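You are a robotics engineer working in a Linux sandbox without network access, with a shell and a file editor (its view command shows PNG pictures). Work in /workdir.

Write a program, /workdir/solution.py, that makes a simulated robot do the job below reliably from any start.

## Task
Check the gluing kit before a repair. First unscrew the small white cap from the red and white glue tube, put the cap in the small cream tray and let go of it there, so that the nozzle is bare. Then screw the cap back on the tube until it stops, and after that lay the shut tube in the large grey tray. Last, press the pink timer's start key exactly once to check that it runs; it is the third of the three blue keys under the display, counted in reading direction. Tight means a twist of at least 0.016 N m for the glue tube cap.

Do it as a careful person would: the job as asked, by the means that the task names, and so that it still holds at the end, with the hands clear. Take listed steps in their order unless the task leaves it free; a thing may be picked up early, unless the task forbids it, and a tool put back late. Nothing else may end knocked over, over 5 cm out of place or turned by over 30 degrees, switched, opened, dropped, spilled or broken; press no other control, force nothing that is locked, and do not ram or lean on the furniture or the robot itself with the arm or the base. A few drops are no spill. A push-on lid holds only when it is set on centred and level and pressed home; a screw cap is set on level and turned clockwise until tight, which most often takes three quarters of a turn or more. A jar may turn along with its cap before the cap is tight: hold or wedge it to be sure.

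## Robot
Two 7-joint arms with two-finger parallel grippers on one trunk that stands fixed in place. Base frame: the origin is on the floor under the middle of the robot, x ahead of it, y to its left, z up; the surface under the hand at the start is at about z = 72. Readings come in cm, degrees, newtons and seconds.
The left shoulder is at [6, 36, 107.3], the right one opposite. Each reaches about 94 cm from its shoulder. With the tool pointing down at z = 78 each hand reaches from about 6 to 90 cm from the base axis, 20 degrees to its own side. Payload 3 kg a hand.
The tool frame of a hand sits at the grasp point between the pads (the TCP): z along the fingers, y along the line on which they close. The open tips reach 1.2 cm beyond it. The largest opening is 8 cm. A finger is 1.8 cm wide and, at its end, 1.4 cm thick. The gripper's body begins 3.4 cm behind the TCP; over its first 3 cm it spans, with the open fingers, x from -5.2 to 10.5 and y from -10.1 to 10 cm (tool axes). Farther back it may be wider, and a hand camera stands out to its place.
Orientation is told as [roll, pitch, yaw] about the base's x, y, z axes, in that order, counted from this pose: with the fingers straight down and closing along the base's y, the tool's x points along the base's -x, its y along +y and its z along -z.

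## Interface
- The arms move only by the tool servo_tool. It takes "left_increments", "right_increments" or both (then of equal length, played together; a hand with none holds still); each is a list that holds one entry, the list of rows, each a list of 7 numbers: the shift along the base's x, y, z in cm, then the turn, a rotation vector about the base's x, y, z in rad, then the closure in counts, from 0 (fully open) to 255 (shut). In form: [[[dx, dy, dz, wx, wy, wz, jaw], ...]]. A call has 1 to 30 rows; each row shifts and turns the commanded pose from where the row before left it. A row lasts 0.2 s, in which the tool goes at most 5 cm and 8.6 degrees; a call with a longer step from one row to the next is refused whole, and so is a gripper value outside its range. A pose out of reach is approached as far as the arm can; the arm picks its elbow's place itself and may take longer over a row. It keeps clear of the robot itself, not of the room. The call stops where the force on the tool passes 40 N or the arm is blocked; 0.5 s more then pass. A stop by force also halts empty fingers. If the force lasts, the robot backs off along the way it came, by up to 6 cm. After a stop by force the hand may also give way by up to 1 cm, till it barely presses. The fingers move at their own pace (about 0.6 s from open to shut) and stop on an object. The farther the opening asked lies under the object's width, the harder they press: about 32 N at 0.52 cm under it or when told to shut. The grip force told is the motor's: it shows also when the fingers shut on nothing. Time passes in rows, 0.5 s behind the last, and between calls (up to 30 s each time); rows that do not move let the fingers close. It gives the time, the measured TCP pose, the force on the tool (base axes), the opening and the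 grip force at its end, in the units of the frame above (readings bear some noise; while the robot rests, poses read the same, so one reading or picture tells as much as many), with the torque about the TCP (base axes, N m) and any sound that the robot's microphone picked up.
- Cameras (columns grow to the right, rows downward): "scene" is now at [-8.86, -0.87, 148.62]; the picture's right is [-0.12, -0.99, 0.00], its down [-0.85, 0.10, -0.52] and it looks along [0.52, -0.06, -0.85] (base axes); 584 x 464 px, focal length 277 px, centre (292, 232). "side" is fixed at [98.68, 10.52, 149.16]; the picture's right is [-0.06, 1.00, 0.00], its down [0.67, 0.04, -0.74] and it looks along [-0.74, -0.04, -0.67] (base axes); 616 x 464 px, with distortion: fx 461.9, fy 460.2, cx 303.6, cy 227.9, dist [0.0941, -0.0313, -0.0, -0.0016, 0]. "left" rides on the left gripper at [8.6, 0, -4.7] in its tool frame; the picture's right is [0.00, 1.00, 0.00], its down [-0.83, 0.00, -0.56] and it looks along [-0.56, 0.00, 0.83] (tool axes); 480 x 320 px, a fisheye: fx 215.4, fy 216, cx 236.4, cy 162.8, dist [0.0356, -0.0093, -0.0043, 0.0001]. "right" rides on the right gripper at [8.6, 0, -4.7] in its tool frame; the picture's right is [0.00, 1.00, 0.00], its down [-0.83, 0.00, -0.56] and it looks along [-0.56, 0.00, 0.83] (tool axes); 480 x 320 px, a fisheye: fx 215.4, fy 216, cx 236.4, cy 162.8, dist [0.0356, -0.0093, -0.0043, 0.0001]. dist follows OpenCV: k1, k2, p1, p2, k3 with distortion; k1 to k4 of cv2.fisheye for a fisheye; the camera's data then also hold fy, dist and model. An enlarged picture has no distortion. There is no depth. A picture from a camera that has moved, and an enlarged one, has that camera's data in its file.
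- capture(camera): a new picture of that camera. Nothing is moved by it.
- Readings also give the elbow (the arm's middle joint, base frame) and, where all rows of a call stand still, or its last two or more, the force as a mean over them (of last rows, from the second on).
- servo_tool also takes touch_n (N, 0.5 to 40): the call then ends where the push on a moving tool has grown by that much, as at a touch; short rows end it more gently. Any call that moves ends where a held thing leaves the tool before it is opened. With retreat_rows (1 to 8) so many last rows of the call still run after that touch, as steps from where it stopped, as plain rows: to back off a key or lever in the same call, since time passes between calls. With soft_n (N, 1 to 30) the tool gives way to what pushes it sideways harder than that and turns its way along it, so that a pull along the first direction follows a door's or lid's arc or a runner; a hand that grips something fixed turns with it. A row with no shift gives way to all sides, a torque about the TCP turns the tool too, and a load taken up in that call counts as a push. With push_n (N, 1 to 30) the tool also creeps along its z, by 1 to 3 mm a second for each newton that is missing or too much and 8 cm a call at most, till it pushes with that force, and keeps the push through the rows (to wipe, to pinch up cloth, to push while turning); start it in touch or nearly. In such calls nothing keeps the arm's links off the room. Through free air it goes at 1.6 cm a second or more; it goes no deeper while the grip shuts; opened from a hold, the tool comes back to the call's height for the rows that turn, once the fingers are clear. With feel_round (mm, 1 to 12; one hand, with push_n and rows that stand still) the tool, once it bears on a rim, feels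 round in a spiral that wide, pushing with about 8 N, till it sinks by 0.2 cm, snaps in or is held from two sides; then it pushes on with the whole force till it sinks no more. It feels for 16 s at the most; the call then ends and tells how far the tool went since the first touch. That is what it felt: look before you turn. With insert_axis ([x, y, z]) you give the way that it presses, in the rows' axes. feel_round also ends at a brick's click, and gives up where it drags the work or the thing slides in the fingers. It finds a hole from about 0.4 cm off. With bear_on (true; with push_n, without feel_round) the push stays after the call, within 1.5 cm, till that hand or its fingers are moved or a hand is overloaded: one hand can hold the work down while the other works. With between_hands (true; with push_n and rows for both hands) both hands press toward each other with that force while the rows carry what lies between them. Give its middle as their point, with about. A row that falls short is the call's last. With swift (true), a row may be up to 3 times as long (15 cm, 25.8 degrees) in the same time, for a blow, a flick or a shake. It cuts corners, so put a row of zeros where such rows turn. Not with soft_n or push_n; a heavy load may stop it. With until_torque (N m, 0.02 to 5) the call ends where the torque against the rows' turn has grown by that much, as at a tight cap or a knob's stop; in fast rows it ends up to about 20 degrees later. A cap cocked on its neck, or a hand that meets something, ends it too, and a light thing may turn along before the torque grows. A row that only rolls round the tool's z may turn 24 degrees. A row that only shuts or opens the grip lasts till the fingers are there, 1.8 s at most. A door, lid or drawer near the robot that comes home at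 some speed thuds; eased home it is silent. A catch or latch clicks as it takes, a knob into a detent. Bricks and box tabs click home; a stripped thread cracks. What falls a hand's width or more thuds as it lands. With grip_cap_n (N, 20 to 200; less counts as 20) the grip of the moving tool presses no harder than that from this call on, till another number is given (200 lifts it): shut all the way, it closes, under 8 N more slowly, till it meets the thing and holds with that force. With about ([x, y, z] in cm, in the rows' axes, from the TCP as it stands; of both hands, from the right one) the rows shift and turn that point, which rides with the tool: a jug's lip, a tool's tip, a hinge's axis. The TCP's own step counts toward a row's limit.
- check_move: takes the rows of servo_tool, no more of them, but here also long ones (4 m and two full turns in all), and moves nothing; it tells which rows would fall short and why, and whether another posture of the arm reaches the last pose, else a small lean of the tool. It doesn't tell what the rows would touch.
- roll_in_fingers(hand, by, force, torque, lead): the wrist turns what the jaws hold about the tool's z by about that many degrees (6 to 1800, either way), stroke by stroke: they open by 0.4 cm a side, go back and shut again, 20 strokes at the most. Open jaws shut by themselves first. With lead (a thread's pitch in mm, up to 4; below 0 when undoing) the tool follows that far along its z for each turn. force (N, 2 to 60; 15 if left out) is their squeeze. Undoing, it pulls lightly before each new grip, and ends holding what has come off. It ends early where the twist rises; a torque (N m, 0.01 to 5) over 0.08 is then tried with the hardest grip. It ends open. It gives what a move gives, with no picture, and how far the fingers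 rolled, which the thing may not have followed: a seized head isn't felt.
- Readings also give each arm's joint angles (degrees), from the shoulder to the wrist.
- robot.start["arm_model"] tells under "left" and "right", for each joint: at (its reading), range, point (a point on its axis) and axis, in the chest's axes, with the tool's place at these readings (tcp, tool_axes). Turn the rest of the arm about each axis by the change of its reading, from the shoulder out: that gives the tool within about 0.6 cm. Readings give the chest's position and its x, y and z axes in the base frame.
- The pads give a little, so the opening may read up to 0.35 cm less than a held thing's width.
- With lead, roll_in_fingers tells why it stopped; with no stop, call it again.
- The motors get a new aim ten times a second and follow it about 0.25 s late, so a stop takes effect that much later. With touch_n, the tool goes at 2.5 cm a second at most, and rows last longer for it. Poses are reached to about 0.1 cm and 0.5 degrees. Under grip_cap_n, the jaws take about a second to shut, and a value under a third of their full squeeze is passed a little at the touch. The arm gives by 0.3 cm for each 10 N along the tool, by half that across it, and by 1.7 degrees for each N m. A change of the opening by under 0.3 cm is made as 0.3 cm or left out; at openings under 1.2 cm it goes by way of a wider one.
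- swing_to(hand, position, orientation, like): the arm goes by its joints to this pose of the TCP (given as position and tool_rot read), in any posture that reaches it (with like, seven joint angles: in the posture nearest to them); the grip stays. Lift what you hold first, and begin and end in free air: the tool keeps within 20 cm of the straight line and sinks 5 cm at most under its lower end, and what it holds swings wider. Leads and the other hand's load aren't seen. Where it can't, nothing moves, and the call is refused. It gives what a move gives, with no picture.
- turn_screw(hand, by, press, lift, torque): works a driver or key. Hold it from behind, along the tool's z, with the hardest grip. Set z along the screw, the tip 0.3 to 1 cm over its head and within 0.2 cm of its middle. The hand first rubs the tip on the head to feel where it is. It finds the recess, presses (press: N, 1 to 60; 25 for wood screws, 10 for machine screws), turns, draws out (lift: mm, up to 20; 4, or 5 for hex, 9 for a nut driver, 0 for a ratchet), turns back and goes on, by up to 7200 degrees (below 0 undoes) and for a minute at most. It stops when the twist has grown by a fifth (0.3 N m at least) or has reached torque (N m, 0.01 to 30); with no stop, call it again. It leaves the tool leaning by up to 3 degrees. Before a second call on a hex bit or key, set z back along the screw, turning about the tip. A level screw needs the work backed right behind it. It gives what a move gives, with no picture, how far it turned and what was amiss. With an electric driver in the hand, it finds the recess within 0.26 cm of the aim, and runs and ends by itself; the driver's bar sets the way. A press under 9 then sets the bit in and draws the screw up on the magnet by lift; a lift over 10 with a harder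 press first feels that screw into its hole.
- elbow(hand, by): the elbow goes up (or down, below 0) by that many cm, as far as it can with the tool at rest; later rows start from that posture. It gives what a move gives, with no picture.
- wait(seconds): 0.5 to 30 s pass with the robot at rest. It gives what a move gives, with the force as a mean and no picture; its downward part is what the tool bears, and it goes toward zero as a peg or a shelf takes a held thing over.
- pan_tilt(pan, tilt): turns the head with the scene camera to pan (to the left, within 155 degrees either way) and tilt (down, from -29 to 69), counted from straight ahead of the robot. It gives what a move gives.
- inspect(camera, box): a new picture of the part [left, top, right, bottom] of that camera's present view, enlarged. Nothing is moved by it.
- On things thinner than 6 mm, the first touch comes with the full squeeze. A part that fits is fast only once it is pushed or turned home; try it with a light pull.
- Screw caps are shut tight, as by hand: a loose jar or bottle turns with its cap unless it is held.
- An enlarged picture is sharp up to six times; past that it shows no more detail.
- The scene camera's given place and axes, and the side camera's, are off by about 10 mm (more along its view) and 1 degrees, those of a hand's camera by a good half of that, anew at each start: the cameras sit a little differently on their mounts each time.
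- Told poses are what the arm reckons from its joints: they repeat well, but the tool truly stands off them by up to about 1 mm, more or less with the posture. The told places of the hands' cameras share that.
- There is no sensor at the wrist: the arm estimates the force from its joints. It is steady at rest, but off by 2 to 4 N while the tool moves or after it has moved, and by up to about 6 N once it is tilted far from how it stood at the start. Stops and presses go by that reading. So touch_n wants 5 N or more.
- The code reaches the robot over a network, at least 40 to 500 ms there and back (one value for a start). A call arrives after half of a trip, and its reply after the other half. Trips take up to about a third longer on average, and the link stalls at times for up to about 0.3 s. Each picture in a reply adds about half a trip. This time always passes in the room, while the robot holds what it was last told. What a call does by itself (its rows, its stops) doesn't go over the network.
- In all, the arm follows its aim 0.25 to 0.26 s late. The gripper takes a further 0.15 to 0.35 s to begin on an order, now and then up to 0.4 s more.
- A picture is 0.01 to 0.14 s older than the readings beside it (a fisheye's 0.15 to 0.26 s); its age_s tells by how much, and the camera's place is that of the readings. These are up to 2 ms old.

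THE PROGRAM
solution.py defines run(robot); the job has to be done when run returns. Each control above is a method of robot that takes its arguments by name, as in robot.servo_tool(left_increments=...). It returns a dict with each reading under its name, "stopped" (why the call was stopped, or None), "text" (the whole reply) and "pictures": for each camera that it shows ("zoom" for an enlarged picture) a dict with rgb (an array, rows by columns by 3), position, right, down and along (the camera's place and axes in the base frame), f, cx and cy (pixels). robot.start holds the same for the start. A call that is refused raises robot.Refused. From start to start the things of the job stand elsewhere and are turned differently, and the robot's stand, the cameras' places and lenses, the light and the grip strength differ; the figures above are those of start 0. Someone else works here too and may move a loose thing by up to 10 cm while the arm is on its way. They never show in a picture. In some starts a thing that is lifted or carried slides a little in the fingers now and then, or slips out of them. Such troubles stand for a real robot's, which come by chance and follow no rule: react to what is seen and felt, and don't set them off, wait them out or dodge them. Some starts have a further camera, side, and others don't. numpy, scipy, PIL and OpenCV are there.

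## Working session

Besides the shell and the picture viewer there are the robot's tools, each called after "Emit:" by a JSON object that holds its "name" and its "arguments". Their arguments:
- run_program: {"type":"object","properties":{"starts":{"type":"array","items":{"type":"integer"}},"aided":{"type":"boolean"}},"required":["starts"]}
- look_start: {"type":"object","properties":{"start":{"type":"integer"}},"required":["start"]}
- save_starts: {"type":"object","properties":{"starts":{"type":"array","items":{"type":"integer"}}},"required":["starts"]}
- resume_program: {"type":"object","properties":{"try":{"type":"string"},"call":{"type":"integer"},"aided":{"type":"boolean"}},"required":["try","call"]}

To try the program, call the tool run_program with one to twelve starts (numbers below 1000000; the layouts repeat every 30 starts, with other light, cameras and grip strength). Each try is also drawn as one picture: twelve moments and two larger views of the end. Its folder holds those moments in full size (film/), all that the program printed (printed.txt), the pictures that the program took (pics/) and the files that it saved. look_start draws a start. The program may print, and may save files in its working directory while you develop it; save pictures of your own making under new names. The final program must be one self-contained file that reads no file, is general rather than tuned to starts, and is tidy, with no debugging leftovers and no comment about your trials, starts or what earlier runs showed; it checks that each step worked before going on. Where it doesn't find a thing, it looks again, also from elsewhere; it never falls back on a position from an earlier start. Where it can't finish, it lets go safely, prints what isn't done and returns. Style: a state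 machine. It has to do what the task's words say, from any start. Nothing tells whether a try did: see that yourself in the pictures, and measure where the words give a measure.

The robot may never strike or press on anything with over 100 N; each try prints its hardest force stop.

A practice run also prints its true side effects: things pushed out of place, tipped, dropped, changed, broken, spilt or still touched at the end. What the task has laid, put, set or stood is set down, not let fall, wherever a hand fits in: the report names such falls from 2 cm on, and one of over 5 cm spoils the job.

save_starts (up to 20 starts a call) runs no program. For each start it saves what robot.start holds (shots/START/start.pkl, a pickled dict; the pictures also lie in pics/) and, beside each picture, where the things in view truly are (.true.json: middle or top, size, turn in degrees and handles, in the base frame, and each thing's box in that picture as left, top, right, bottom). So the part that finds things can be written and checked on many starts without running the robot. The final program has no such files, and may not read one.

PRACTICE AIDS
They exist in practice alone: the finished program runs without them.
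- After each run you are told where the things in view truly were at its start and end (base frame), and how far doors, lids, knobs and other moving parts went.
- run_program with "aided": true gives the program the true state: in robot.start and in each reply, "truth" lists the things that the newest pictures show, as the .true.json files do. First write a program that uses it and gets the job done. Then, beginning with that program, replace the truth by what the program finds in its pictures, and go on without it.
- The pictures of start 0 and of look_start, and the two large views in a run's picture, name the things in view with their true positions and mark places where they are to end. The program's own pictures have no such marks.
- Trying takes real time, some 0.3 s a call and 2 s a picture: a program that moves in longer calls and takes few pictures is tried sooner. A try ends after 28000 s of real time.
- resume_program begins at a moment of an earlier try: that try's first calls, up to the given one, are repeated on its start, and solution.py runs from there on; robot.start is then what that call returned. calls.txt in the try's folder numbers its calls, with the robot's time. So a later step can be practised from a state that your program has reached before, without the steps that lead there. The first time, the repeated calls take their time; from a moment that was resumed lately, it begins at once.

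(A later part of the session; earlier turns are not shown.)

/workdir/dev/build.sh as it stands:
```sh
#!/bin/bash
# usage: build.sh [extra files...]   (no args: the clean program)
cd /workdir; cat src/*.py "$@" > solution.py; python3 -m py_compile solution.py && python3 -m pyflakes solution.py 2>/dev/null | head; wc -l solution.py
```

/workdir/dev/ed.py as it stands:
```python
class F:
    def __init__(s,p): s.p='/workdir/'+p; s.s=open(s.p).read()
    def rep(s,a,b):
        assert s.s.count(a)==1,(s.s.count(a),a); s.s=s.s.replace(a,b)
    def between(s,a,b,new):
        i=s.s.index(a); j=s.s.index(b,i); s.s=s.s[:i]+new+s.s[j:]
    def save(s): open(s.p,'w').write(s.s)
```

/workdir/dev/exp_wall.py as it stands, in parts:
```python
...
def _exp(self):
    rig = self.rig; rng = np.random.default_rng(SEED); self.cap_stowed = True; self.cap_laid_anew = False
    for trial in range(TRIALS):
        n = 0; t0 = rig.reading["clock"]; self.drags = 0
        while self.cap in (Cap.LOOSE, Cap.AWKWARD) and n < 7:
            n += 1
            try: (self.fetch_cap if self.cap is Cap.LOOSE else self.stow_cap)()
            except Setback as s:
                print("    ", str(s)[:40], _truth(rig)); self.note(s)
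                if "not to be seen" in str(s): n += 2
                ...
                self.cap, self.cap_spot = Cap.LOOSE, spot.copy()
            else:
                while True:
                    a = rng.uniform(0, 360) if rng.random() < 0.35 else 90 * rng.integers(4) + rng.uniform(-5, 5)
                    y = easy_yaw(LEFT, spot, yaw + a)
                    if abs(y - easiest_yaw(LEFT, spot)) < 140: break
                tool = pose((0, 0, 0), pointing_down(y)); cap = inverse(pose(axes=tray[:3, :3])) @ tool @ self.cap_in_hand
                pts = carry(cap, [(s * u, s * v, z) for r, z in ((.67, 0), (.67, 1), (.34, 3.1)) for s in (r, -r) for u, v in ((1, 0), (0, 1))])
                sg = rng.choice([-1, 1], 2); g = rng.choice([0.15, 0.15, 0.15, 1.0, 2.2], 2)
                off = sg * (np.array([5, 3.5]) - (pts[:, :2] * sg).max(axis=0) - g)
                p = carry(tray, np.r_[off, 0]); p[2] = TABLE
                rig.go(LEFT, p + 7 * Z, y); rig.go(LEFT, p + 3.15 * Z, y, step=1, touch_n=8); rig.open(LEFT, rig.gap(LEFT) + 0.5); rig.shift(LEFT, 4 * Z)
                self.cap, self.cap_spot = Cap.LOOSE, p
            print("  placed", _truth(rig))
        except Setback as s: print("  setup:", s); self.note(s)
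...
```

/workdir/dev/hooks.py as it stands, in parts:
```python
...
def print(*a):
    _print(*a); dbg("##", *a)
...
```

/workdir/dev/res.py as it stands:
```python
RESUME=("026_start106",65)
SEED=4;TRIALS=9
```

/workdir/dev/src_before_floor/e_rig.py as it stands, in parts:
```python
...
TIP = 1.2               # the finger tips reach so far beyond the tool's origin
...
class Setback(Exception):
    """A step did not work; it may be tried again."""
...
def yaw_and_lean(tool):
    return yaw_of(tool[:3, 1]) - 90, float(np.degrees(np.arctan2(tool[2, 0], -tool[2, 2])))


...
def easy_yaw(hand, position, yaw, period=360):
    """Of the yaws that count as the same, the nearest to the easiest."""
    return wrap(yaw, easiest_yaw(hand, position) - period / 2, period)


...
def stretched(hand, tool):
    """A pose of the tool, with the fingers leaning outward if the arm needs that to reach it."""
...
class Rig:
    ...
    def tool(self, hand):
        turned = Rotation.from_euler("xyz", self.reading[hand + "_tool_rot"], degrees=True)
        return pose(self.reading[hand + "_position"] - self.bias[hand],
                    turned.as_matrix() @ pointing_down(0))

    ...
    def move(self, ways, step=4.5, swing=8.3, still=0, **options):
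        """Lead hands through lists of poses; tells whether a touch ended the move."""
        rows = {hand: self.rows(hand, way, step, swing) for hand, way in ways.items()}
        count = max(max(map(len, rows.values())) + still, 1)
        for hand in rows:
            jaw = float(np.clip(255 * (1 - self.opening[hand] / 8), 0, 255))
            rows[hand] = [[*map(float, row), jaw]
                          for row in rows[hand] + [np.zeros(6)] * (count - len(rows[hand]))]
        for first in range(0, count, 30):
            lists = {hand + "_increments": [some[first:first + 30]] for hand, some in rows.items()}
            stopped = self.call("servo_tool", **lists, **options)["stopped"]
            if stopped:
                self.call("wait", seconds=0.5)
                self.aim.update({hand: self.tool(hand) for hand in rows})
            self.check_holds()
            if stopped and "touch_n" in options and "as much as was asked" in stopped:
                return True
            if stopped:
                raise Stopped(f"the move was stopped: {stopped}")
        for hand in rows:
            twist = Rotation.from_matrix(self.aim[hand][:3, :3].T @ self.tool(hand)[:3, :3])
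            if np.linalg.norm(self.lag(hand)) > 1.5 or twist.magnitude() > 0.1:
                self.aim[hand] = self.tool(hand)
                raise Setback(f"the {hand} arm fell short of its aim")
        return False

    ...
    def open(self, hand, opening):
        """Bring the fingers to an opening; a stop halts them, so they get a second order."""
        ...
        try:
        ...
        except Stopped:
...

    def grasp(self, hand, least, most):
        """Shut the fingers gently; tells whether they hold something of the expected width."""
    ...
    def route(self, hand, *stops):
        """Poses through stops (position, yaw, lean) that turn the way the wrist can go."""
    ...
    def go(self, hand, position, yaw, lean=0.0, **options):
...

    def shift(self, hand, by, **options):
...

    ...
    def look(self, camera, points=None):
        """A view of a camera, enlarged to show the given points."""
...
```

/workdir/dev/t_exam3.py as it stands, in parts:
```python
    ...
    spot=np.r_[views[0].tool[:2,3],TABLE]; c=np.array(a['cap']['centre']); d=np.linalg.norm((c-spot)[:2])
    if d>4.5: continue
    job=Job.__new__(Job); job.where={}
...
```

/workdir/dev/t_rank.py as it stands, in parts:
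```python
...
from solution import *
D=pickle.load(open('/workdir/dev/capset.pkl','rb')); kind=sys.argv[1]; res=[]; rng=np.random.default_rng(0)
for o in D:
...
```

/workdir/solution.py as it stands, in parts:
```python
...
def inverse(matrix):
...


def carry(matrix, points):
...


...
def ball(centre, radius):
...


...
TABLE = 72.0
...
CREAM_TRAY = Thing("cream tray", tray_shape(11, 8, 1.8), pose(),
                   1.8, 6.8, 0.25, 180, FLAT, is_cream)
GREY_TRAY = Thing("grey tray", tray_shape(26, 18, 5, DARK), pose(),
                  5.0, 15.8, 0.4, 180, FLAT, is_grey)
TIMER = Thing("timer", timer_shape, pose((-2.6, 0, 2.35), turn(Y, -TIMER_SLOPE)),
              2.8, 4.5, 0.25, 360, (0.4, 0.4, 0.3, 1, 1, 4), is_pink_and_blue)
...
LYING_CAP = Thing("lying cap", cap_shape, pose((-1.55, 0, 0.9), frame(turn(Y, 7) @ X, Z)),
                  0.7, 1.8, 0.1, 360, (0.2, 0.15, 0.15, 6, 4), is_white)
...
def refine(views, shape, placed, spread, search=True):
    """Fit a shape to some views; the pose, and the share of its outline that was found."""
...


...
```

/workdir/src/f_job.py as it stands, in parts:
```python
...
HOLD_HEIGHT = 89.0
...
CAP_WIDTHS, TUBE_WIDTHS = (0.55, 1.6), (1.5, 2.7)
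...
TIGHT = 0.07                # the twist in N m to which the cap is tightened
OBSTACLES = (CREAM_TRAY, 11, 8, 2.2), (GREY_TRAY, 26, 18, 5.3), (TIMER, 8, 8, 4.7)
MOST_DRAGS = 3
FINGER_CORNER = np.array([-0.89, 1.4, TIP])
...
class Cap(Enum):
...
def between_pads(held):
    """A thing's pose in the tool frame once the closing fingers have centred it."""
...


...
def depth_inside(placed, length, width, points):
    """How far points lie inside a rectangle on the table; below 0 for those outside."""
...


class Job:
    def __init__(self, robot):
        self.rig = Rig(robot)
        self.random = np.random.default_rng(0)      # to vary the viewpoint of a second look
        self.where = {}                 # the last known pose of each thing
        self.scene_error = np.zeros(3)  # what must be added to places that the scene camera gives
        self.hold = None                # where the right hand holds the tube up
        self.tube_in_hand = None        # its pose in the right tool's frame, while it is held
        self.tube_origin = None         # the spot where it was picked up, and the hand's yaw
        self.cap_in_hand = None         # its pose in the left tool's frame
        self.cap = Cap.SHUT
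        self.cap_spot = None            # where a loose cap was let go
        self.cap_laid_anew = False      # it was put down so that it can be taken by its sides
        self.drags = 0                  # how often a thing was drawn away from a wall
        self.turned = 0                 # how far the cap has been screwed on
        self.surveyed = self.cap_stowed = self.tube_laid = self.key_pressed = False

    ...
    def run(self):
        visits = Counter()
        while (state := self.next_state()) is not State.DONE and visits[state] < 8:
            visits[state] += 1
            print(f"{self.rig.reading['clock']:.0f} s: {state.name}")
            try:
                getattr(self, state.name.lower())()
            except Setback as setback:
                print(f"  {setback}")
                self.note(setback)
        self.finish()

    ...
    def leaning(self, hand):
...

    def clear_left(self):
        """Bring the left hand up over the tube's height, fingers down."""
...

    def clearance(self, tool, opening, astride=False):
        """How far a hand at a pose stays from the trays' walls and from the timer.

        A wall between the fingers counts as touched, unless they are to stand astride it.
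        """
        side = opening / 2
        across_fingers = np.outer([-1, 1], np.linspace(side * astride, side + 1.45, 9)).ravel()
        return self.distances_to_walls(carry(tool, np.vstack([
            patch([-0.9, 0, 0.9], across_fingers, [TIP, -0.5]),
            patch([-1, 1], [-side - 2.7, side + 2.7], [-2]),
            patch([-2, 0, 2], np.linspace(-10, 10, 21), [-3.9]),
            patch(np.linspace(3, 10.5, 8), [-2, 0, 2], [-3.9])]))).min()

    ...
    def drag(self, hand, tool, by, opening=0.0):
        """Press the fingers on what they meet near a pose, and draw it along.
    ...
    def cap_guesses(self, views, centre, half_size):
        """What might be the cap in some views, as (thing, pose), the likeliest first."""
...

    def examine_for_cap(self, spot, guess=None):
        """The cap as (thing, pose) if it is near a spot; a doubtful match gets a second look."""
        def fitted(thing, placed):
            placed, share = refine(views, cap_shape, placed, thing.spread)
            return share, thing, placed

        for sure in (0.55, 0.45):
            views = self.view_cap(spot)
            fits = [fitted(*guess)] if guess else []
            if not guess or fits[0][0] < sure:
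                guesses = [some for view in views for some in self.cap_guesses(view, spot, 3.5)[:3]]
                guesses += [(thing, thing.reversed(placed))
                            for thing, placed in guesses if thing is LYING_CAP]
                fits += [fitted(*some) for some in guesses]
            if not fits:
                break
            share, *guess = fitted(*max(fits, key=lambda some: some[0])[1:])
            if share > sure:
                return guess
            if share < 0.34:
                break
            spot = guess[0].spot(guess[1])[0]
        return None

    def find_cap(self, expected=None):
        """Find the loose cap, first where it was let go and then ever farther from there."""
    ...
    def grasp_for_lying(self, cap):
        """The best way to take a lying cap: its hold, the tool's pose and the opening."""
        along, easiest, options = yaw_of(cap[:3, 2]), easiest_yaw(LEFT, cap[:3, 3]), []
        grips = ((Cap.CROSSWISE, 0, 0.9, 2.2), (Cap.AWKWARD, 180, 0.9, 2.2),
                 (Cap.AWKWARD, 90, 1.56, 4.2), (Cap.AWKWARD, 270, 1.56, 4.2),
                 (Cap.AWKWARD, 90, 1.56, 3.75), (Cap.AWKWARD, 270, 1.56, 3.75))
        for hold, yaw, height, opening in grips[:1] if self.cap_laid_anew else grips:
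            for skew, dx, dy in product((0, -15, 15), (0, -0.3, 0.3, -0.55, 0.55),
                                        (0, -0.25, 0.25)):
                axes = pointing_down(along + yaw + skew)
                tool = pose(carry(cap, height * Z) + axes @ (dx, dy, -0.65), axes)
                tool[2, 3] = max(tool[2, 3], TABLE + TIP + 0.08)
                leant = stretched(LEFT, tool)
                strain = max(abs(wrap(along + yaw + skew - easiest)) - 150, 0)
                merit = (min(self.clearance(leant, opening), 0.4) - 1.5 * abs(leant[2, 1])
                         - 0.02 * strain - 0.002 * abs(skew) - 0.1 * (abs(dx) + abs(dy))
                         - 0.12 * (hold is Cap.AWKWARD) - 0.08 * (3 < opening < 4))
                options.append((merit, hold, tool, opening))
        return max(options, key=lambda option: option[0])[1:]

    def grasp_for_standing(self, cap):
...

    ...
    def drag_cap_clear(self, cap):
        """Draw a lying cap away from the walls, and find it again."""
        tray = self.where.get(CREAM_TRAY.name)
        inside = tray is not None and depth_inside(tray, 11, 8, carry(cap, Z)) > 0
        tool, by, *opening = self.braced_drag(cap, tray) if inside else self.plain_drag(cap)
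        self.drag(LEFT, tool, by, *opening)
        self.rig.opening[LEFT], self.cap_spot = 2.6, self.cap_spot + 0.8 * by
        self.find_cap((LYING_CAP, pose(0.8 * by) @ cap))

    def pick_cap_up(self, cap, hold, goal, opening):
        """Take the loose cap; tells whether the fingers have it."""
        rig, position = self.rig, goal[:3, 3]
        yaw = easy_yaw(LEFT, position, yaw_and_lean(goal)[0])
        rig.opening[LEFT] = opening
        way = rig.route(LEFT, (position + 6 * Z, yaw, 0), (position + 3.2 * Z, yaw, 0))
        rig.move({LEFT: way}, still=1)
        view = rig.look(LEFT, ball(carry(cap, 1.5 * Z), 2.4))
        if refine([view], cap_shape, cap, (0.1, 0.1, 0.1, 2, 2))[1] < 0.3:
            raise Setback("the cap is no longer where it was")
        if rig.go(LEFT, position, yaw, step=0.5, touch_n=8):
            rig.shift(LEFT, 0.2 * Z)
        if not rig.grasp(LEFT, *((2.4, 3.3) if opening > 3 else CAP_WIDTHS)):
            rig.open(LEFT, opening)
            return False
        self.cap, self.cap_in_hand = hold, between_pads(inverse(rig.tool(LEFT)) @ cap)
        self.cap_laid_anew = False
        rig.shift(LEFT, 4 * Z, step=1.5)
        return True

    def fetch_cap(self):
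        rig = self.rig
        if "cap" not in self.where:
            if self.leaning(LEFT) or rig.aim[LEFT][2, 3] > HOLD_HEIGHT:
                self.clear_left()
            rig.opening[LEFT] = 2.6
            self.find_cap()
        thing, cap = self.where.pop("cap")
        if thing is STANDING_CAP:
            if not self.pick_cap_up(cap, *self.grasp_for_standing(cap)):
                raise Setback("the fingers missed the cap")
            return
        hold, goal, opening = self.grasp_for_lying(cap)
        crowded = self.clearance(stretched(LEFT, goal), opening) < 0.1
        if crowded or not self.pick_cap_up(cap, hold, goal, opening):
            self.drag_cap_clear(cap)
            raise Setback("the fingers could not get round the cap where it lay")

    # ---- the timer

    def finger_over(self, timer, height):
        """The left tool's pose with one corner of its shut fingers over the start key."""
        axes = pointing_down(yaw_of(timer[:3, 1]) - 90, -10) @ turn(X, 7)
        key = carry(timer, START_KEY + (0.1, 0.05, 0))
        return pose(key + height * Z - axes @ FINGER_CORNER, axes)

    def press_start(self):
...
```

```bash
cd /workdir; cat > /tmp/p.py <<'E'
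import sys; sys.path.insert(0,'/workdir/dev')
from ed import F
f=F('src/f_job.py')
f.rep("guesses = [some for view in views for some in self.cap_guesses(view, spot, 3.5)[:3]]","guesses = self.cap_guesses(views, spot, 3.5)[:6]")
f.rep('''    def clearance(self, tool, opening, astride=False):''','''    def floor_under(self, point):
        """The height of the table or of a tray's floor, whichever lies under a point."""
        return TABLE + 0.3 * any(depth_inside(self.where[tray.name], length, width, point) > 0
                                 for tray, length, width, _ in TRAYS if tray.name in self.where)

    def clearance(self, tool, opening, astride=False):''')
f.rep('''OBSTACLES = (CREAM_TRAY, 11, 8, 2.2), (GREY_TRAY, 26, 18, 5.3), (TIMER, 8, 8, 4.7)
''','''TRAYS = (CREAM_TRAY, 11, 8, 2.2), (GREY_TRAY, 26, 18, 5.3)      # with length, width and height
OBSTACLES = *TRAYS, (TIMER, 8, 8, 4.7)
''')
f.rep('''        grips = ((Cap.CROSSWISE, 0, 0.9, 2.2),''','''        lowest = self.floor_under(carry(cap, Z)) + TIP + 0.15
        grips = ((Cap.CROSSWISE, 0, 0.9, 2.2),''')
f.rep("tool[2, 3] = max(tool[2, 3], TABLE + TIP + 0.08)","tool[2, 3] = max(tool[2, 3], lowest)")
f.between("    def pick_cap_up(","    # ---- the timer",'''    def pick_cap_up(self, cap, hold, goal, opening):
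        """Take the loose cap; tells whether the fingers have it."""
        rig, position = self.rig, goal[:3, 3]
        yaw = easy_yaw(LEFT, position, yaw_and_lean(goal)[0])
        rig.opening[LEFT] = opening
        way = rig.route(LEFT, (position + 6 * Z, yaw, 0), (position + 3.2 * Z, yaw, 0))
        rig.move({LEFT: way}, still=1)
        view = rig.look(LEFT, ball(carry(cap, 1.5 * Z), 2.4))
        if refine([view], cap_shape, cap, (0.1, 0.1, 0.1, 2, 2))[1] < 0.3:
            raise Setback("the cap is no longer where it was")
        if rig.go(LEFT, position, yaw, step=0.5, touch_n=8):
            if rig.aim[LEFT][2, 3] > position[2] + 0.4:
                return False
            rig.shift(LEFT, 0.15 * Z)
        if not rig.grasp(LEFT, *((2.4, 3.3) if opening > 3 else CAP_WIDTHS)):
            rig.open(LEFT, opening)
            return False
        self.cap, self.cap_in_hand = hold, between_pads(inverse(rig.tool(LEFT)) @ cap)
        self.cap_laid_anew, self.misses = False, 0
        rig.shift(LEFT, 4 * Z, step=1.5)
        return True

    def fetch_cap(self):
        rig = self.rig
        if "cap" not in self.where:
            if self.leaning(LEFT) or rig.aim[LEFT][2, 3] > HOLD_HEIGHT:
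                self.clear_left()
            rig.opening[LEFT] = 2.6
            self.find_cap()
        thing, cap = self.where.pop("cap")
        lying = thing is LYING_CAP
        hold, goal, opening = self.grasp_for_lying(cap) if lying else self.grasp_for_standing(cap)
        crowded = self.misses > 1 or self.clearance(stretched(LEFT, goal), opening) < 0.1
        if lying and crowded:
            self.misses = 0
            self.drag_cap_clear(cap)
        elif not self.pick_cap_up(cap, hold, goal, opening):
            self.misses += 1
            rig.shift(LEFT, 4 * Z, step=1.5)
            self.find_cap((thing, cap))
            raise Setback("the fingers did not get round the cap")

''')
f.rep('''        self.drags = 0                  # how often''','''        self.misses = 0                 # how often in a row the fingers missed the loose cap
        self.drags = 0                  # how often''')
f.rep('''        self.drag(LEFT, tool, by, *opening)
''','''        print("  drawing the cap away from a wall")
        self.drag(LEFT, tool, by, *opening)
''')
f.rep("visits[state] < 8","visits[state] < 10")
f.save()
r=F('src/e_rig.py')
r.rep('''            if stopped and "touch_n" in options and "as much as was asked" in stopped:''','''            if stopped and "touch_n" in options and "the force on the tool" in stopped:''')
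r.save()
E
python3 /tmp/p.py; dev/build.sh; grep -h "stopped in row" runs/0*/dbg.txt | grep -v '^##' | sed 's/.*stopped in row [0-9]* //; s/{.*//' | sed 's/[0-9.]\+/N/g' | sort | uniq -c | sort -rn | head; awk 'length>100' solution.py
```

```text
1895 solution.py
     49 (left hand): the force on the tool changed by as much as was asked; the commanded pose now lies on the row's line, as far along as the tool got 
     10 (left hand): the force on the tool passed its limit at N N (the readings are from after the stop); the commanded pose is now the measured one 
      7 (right hand): the force on the tool changed by as much as was asked; the commanded pose now lies on the row's line, as far along as the tool got 
      3 (left hand): the held thing left the tool; the commanded pose is now the measured one 
      1 (right hand): the force on the tool passed its limit at N N (the readings are from after the stop); the commanded pose is now the measured one 
      1 (right hand): the force on the tool passed its limit at N N (the readings are from after the stop); the commanded pose is now the measured one
```

```bash
cd /workdir; sed 's/if d>4.5: continue/if d<=4.5: continue/' dev/t_exam3.py > /tmp/t4.py; (python3 /tmp/t4.py 0 > /tmp/g0 & python3 /tmp/t4.py 1 > /tmp/g1; wait); cat /tmp/g0 /tmp/g1 | sort -V | cut -d'|' -f1 | awk '{printf "%s %s; ", $1, $6}'; echo
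sed -i 's/rng.choice(\[0.15, 0.15, 0.15, 1.0, 2.2\], 2)/rng.choice([0.15, 0.6, 1.2, 2.2], 2)/' dev/exp_wall.py
printf 'RESUME=("026_start106",65)\nSEED=21;TRIALS=7\n' > dev/res.py; dev/build.sh dev/hooks.py dev/res.py dev/exp_wall.py
```

```text
022/15 s0.22; 022/21 s0.27; 024/20 s0.20; 038/24 s0.26; 038/26 s0.21; 038/32 s0.20; 038/42 s0.19; 045/3 s0.14; 045/89 s0.13; 045/99 s0.18; 045/109 s0.14; 045/127 s0.17; 045/131 s0.15; 045/133 s0.27; 045/135 s0.14; 045/137 s0.15; 045/142 s0.11; 045/144 s0.15; 045/147 s0.11; 045/149 s0.22; 045/151 s0.17; 045/154 s0.15; 045/156 s0.15; 045/158 s0.29; 045/161 s0.21; 045/163 s0.24; 045/165 s0.19; 045/168 s0.26; 045/170 s0.29; 045/172 s0.27; 045/175 s0.26; 045/177 s0.18; 045/179 s0.21; 
2008 solution.py
```

Emit:
{"name": "resume_program", "arguments": {"try": "026_start106", "call": 65, "aided": true}}

```text
start 106: the program ran to its end; ended at 90 s after 0 calls; force stops 0; side effects: glue tube is still touched; picture: runs/046_start106/film.png
truly, at the start (base frame, cm): glue tube middle [43.0, 9.9, 72.8], turned -90.0 degrees; glue tube cap middle [36.8, 9.8, 73.3], turned -90.0 degrees; screw tray top [51.3, -0.1, 72.2], turned -165.0 degrees; scrap tray top [46.3, -20.9, 72.2], turned 89.0 degrees; timer start key middle [55.4, 30.0, 74.3], slid to -0.0 (shut 0.0, open 0.2); timer minute key middle [55.4, 34.0, 74.3], slid to -0.0 (shut 0.0, open 0.2); timer second key middle [55.4, 32.0, 74.3], slid to -0.0 (shut 0.0, open 0.2); pink kitchen timer middle [58.0, 32.0, 74.3], turned -90.0 degrees; test lamp cord middle [73.2, 36.9, 74.7]; scrap tray middle [46.3, -20.9, 74.5], turned 89.0 degrees; screw tray middle [51.3, -0.1, 72.9], turned -165.0 degrees; test lamp plug middle [78.4, 28.0, 76.5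], turned -86.0 degrees; soldering iron plug middle [78.8, 23.0, 76.5], turned -86.0 degrees; power strip middle [79.1, 19.2, 73.6], turned -86.0 degrees; test lamp holder middle [77.0, 55.0, 75.1], turned -90.0 degrees; power strip switch middle [79.6, 11.8, 75.4], turned to -0.0 degrees (shut 0.0, open 24.0)
truly, at the end (base frame, cm): glue tube middle [48.9, -16.3, 86.8], turned 173.0 degrees; glue tube cap middle [51.1, 0.2, 73.9], turned 75.0 degrees; screw tray top [51.3, -0.1, 72.2], turned -165.0 degrees; scrap tray top [46.3, -20.9, 72.2], turned 89.0 degrees; screw tray middle [51.3, -0.1, 72.9], turned -165.0 degrees; scrap tray middle [46.3, -20.9, 74.5], turned 89.0 degrees; power strip switch middle [79.6, 11.8, 75.4], turned to -0.0 degrees (shut 0.0, open 24.0); timer second key middle [55.4, 32.0, 74.3], slid to -0.0 (shut 0.0, open 0.2); blue notebook cover middle [75.5, -26.4, 72.5], turned to -0.0 degrees (shut 0.0, open 180.0); pink kitchen timer middle [58.0, 32.0, 74.3], turned -90.0 degrees; blue notebook middle [75.6, -26.5, 72.2], turned -72.0 degrees; blue mains tester middle [66.5, -42.6, 72.7], turned -87.0 degrees; red-ringed circuit board middle [83.5, -5.1, 72.7], turned -84.0 degrees; timer minute key middle [55.4, 34.0, 74.3], slid to -0.0 (shut 0.0, open 0.2); power strip middle [79.1, 19.2, 73.6], turned -86.0 degrees; soldering iron plug middle [78.8, 23.0, 76.5], turned -86.0 degrees
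truly, parts that move: timer start key slides from 0 (shut) to 2 (open) mm: -0 at the start, -0 to -0 on the way, -0 at the end; timer minute key slides from 0 (shut) to 2 (open) mm: -0 at the start, -0 to -0 on the way, -0 at the end; timer second key slides from 0 (shut) to 2 (open) mm: -0 at the start, -0 to -0 on the way, -0 at the end; power strip switch turns from 0 (shut) to 24 (open) degrees: -0 at the start, -0 to -0 on the way, -0 at the end; blue notebook cover turns from 0 (shut) to 180 (open) degrees: -0 at the start, -0 to -0 on the way, -0 at the end
Traceback (most recent call last):
  File "solution.py", line 1959, in run
    job = restore(Spy(robot), *RESUME) if RESUME else Job(Spy(robot)); prepare(job); job.run()
                                                                                     ~~~~~~~^^
  File "solution.py", line 1982, in _exp
    try: (self.fetch_cap if self.cap is Cap.LOOSE else self.stow_cap)()
         ~~~~~~~~~~~~~~~~~~~~~~~~~~~~~~~~~~~~~~~~~~~~~~~~~~~~~~~~~~~~^^
  File "solution.py", line 1846, in fetch_cap
    crowded = self.misses > 1 or self.clearance(stretched(LEFT, goal), opening) < 0.1
              ^^^^^^^^^^^
AttributeError: 'Job' object has no attribute 'misses'
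```

```bash
cd /workdir; sed -i 's/self.cap_stowed = True; self.cap_laid_anew = False/self.cap_stowed = True; self.cap_laid_anew = False; self.misses = 0/' dev/exp_wall.py; dev/build.sh dev/hooks.py dev/res.py dev/exp_wall.py
```

```text
2008 solution.py
```

Emit:
{"name": "resume_program", "arguments": {"try": "026_start106", "call": 65, "aided": true}}

```text
start 106: the program ran to its end; ended at 249 s after 137 calls; force stops 0; side effects: glue tube is still touched; glue tube/cap is still touched; picture: runs/047_start106/film.png
truly, at the start (base frame, cm): glue tube middle [43.0, 9.9, 72.8], turned -90.0 degrees; glue tube cap middle [36.8, 9.8, 73.3], turned -90.0 degrees; screw tray top [51.3, -0.1, 72.2], turned -165.0 degrees; scrap tray top [46.3, -20.9, 72.2], turned 89.0 degrees; timer start key middle [55.4, 30.0, 74.3], slid to -0.0 (shut 0.0, open 0.2); timer minute key middle [55.4, 34.0, 74.3], slid to -0.0 (shut 0.0, open 0.2); timer second key middle [55.4, 32.0, 74.3], slid to -0.0 (shut 0.0, open 0.2); pink kitchen timer middle [58.0, 32.0, 74.3], turned -90.0 degrees; test lamp cord middle [73.2, 36.9, 74.7]; scrap tray middle [46.3, -20.9, 74.5], turned 89.0 degrees; screw tray middle [51.3, -0.1, 72.9], turned -165.0 degrees; test lamp plug middle [78.4, 28.0, 76.5], turned -86.0 degrees; soldering iron plug middle [78.8, 23.0, 76.5], turned -86.0 degrees; power strip middle [79.1, 19.2, 73.6], turned -86.0 degrees; test lamp holder middle [77.0, 55.0, 75.1], turned -90.0 degrees; power strip switch middle [79.6, 11.8, 75.4], turned to -0.0 degrees (shut 0.0, open 24.0)
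truly, at the end (base frame, cm): glue tube middle [47.5, -26.6, 86.8], turned 168.0 degrees; glue tube cap middle [49.0, -0.6, 76.8], turned 173.0 degrees; screw tray top [51.4, -0.1, 72.2], turned -165.0 degrees; scrap tray top [46.3, -20.9, 72.2], turned 89.0 degrees; screw tray middle [51.4, -0.1, 72.9], turned -165.0 degrees; scrap tray middle [46.3, -20.9, 74.5], turned 89.0 degrees; blue mains tester middle [66.5, -42.6, 72.7], turned -87.0 degrees; timer second key middle [55.4, 32.0, 74.3], slid to -0.0 (shut 0.0, open 0.2); blue notebook cover middle [75.5, -26.4, 72.5], turned to -0.0 degrees (shut 0.0, open 180.0); power strip switch middle [79.6, 11.8, 75.4], turned to -0.0 degrees (shut 0.0, open 24.0); blue notebook middle [75.6, -26.5, 72.2], turned -72.0 degrees; pink kitchen timer middle [58.0, 32.0, 74.3], turned -90.0 degrees; timer minute key middle [55.4, 34.0, 74.3], slid to -0.0 (shut 0.0, open 0.2); red-ringed circuit board middle [83.5, -5.1, 72.7], turned -84.0 degrees; power strip middle [79.1, 19.2, 73.6], turned -86.0 degrees; yellow notebook cover middle [78.9, -38.2, 72.8], turned to -0.0 degrees (shut 0.0, open 180.0)
truly, parts that move: timer start key slides from 0 (shut) to 2 (open) mm: -0 at the start, -0 to -0 on the way, -0 at the end; timer minute key slides from 0 (shut) to 2 (open) mm: -0 at the start, -0 to -0 on the way, -0 at the end; timer second key slides from 0 (shut) to 2 (open) mm: -0 at the start, -0 to -0 on the way, -0 at the end; power strip switch turns from 0 (shut) to 24 (open) degrees: -0 at the start, -0 to -0 on the way, -0 at the end; blue notebook cover turns from 0 (shut) to 180 (open) degrees: -0 at the start, -0 to -0 on the way, -0 at the end; yellow notebook cover turns from 0 (shut) to 180 (open)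 degrees: -0 at the start, -0 to -0 on the way, -0 at the end
0 -> UPRIGHT visits 1 6 s
  placed tray [51.3, -0.1] -165 cap [ 2.  -0.4] axis 13 tilt 97
1 -> CROSSWISE visits 1 21 s
  placed tray [51.3, -0.1] -165 cap [-1.2 -1.3] axis 68 tilt 97
2 -> CROSSWISE visits 1 20 s
  placed tray [51.4, -0.1] -165 cap [ 1.9 -0.1] axis 160 tilt 97
3 -> CROSSWISE visits 1 15 s
  placed tray [51.4, -0.1] -165 cap [-1.5 -0.3] axis -14 tilt 97
4 -> CROSSWISE visits 1 14 s
  placed tray [51.4, -0.1] -165 cap [2.8 1.5] axis -108 tilt 97
5 -> CROSSWISE visits 1 18 s
  placed tray [51.4, -0.1] -165 cap [ 2.4 -0.1] axis 68 tilt 97
6 -> CROSSWISE visits 1 28 s
```

```bash
cd /workdir; rm -f runs/045_start106/rec.pkl runs/046_start106/rec.pkl; sed -i 's/rng.choice(\[0.15, 0.6, 1.2, 2.2\], 2)/rng.choice([0.15, 0.15, 0.15, 1.0, 2.2], 2)/' dev/exp_wall.py; printf 'RESUME=("026_start106",65)\nSEED=33;TRIALS=7\n' > dev/res.py; dev/build.sh dev/hooks.py dev/res.py dev/exp_wall.py
```

```text
2008 solution.py
```

Emit:
{"name": "resume_program", "arguments": {"try": "026_start106", "call": 65, "aided": true}}

```text
start 106: the program ran to its end; ended at 692 s after 493 calls; force stops 3, the hardest at 40 N; side effects: glue tube is still touched; glue tube/cap is still touched; picture: runs/048_start106/film.png
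truly, at the start (base frame, cm): glue tube middle [43.0, 9.9, 72.8], turned -90.0 degrees; glue tube cap middle [36.8, 9.8, 73.3], turned -90.0 degrees; screw tray top [51.3, -0.1, 72.2], turned -165.0 degrees; scrap tray top [46.3, -20.9, 72.2], turned 89.0 degrees; timer start key middle [55.4, 30.0, 74.3], slid to -0.0 (shut 0.0, open 0.2); timer minute key middle [55.4, 34.0, 74.3], slid to -0.0 (shut 0.0, open 0.2); timer second key middle [55.4, 32.0, 74.3], slid to -0.0 (shut 0.0, open 0.2); pink kitchen timer middle [58.0, 32.0, 74.3], turned -90.0 degrees; test lamp cord middle [73.2, 36.9, 74.7]; scrap tray middle [46.3, -20.9, 74.5], turned 89.0 degrees; screw tray middle [51.3, -0.1, 72.9], turned -165.0 degrees; test lamp plug middle [78.4, 28.0, 76.5], turned -86.0 degrees; soldering iron plug middle [78.8, 23.0, 76.5], turned -86.0 degrees; power strip middle [79.1, 19.2, 73.6], turned -86.0 degrees; test lamp holder middle [77.0, 55.0, 75.1], turned -90.0 degrees; power strip switch middle [79.6, 11.8, 75.4], turned to -0.0 degrees (shut 0.0, open 24.0)
truly, at the end (base frame, cm): glue tube middle [47.6, -46.9, 86.7], turned 164.0 degrees; glue tube cap middle [49.3, -0.9, 76.9], turned 129.0 degrees; screw tray top [52.6, 0.2, 72.2], turned -160.0 degrees; scrap tray top [46.3, -20.9, 72.2], turned 89.0 degrees; screw tray middle [52.6, 0.2, 72.9], turned -160.0 degrees; scrap tray middle [46.3, -20.9, 74.5], turned 89.0 degrees; blue mains tester middle [66.5, -42.6, 72.7], turned -87.0 degrees; power strip switch middle [79.6, 11.8, 75.4], turned to -0.0 degrees (shut 0.0, open 24.0); timer second key middle [55.4, 32.0, 74.3], slid to -0.0 (shut 0.0, open 0.2); pink kitchen timer middle [58.0, 32.0, 74.3], turned -90.0 degrees; red-ringed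 circuit board middle [83.5, -5.1, 72.7], turned -84.0 degrees; timer minute key middle [55.4, 34.0, 74.3], slid to -0.0 (shut 0.0, open 0.2); power strip middle [79.1, 19.2, 73.6], turned -86.0 degrees; yellow notebook cover middle [78.9, -38.2, 72.8], turned to -0.0 degrees (shut 0.0, open 180.0); yellow notebook middle [78.9, -38.3, 72.5], turned -80.0 degrees; blue notebook cover middle [75.5, -26.4, 72.5], turned to -0.0 degrees (shut 0.0, open 180.0)
truly, parts that move: timer start key slides from 0 (shut) to 2 (open) mm: -0 at the start, -0 to -0 on the way, -0 at the end; timer minute key slides from 0 (shut) to 2 (open) mm: -0 at the start, -0 to -0 on the way, -0 at the end; timer second key slides from 0 (shut) to 2 (open) mm: -0 at the start, -0 to -0 on the way, -0 at the end; power strip switch turns from 0 (shut) to 24 (open) degrees: -0 at the start, -0 to -0 on the way, -0 at the end; blue notebook cover turns from 0 (shut) to 180 (open) degrees: -0 at the start, -0 to -0 on the way, -0 at the end; yellow notebook cover turns from 0 (shut) to 180 (open) degrees: -0 at the start, -0 to -0 on the way, -0 at the end
0 -> UPRIGHT visits 1 6 s
  placed tray [51.3, -0.1] -165 cap [ 1.2 -0.7] axis 11 tilt 97
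1 -> CROSSWISE visits 1 21 s
  placed tray [51.3, -0.1] -165 cap [-3.5  1.3] axis -160 tilt 97
  drawing the cap away from a wall
2 -> CROSSWISE visits 2 46 s
  placed tray [51.2, -0.1] -165 cap [-3.4 -1.5] axis 108 tilt 97
  drawing the cap away from a wall
  drawing the cap away from a wall
  drawing the cap away from a wall
  drawing the cap away from a wall
3 -> CROSSWISE visits 5 97 s
  placed tray [51.2, -0.2] -173 cap [-3.7  1.7] axis -140 tilt 97
  drawing the cap away from a wall
  drawing the cap away from a wall
  drawing the cap away from a wall
     the move was stopped: stopped in row 3 ( tray [51.4, -0.2] -163 cap [-3.9  1.4] axis -132 tilt 91
  drawing the cap away from a wall
4 -> CROSSWISE visits 5 110 s
  placed tray [51.7, 0.2] -158 cap [-3.2  0.9] axis 10 tilt 97
5 -> CROSSWISE visits 1 15 s
  placed tray [51.7, 0.2] -158 cap [ 3.2 -2.9] axis -177 tilt 97
     the cap is not to be seen tray [51.7, 0.2] -158 cap [ 3.2 -2.9] axis -177 tilt 97
  drawing the cap away from a wall
  drawing the cap away from a wall
  drawing the cap away from a wall
6 -> CROSSWISE visits 7 264 s
```

```bash
cd /workdir; rm -f runs/048_start106/rec.pkl runs/047_start106/rec.pkl; dev/build.sh; awk 'length>100' solution.py; grep -n "import\|open(\"\|truth" solution.py | head -20; cp solution.py dev/v4.py
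```

```text
1895 solution.py
8:from collections import Counter
9:from dataclasses import dataclass
10:from enum import Enum, auto
11:from itertools import product
13:import cv2
14:import numpy as np
15:from scipy.spatial.transform import Rotation
```

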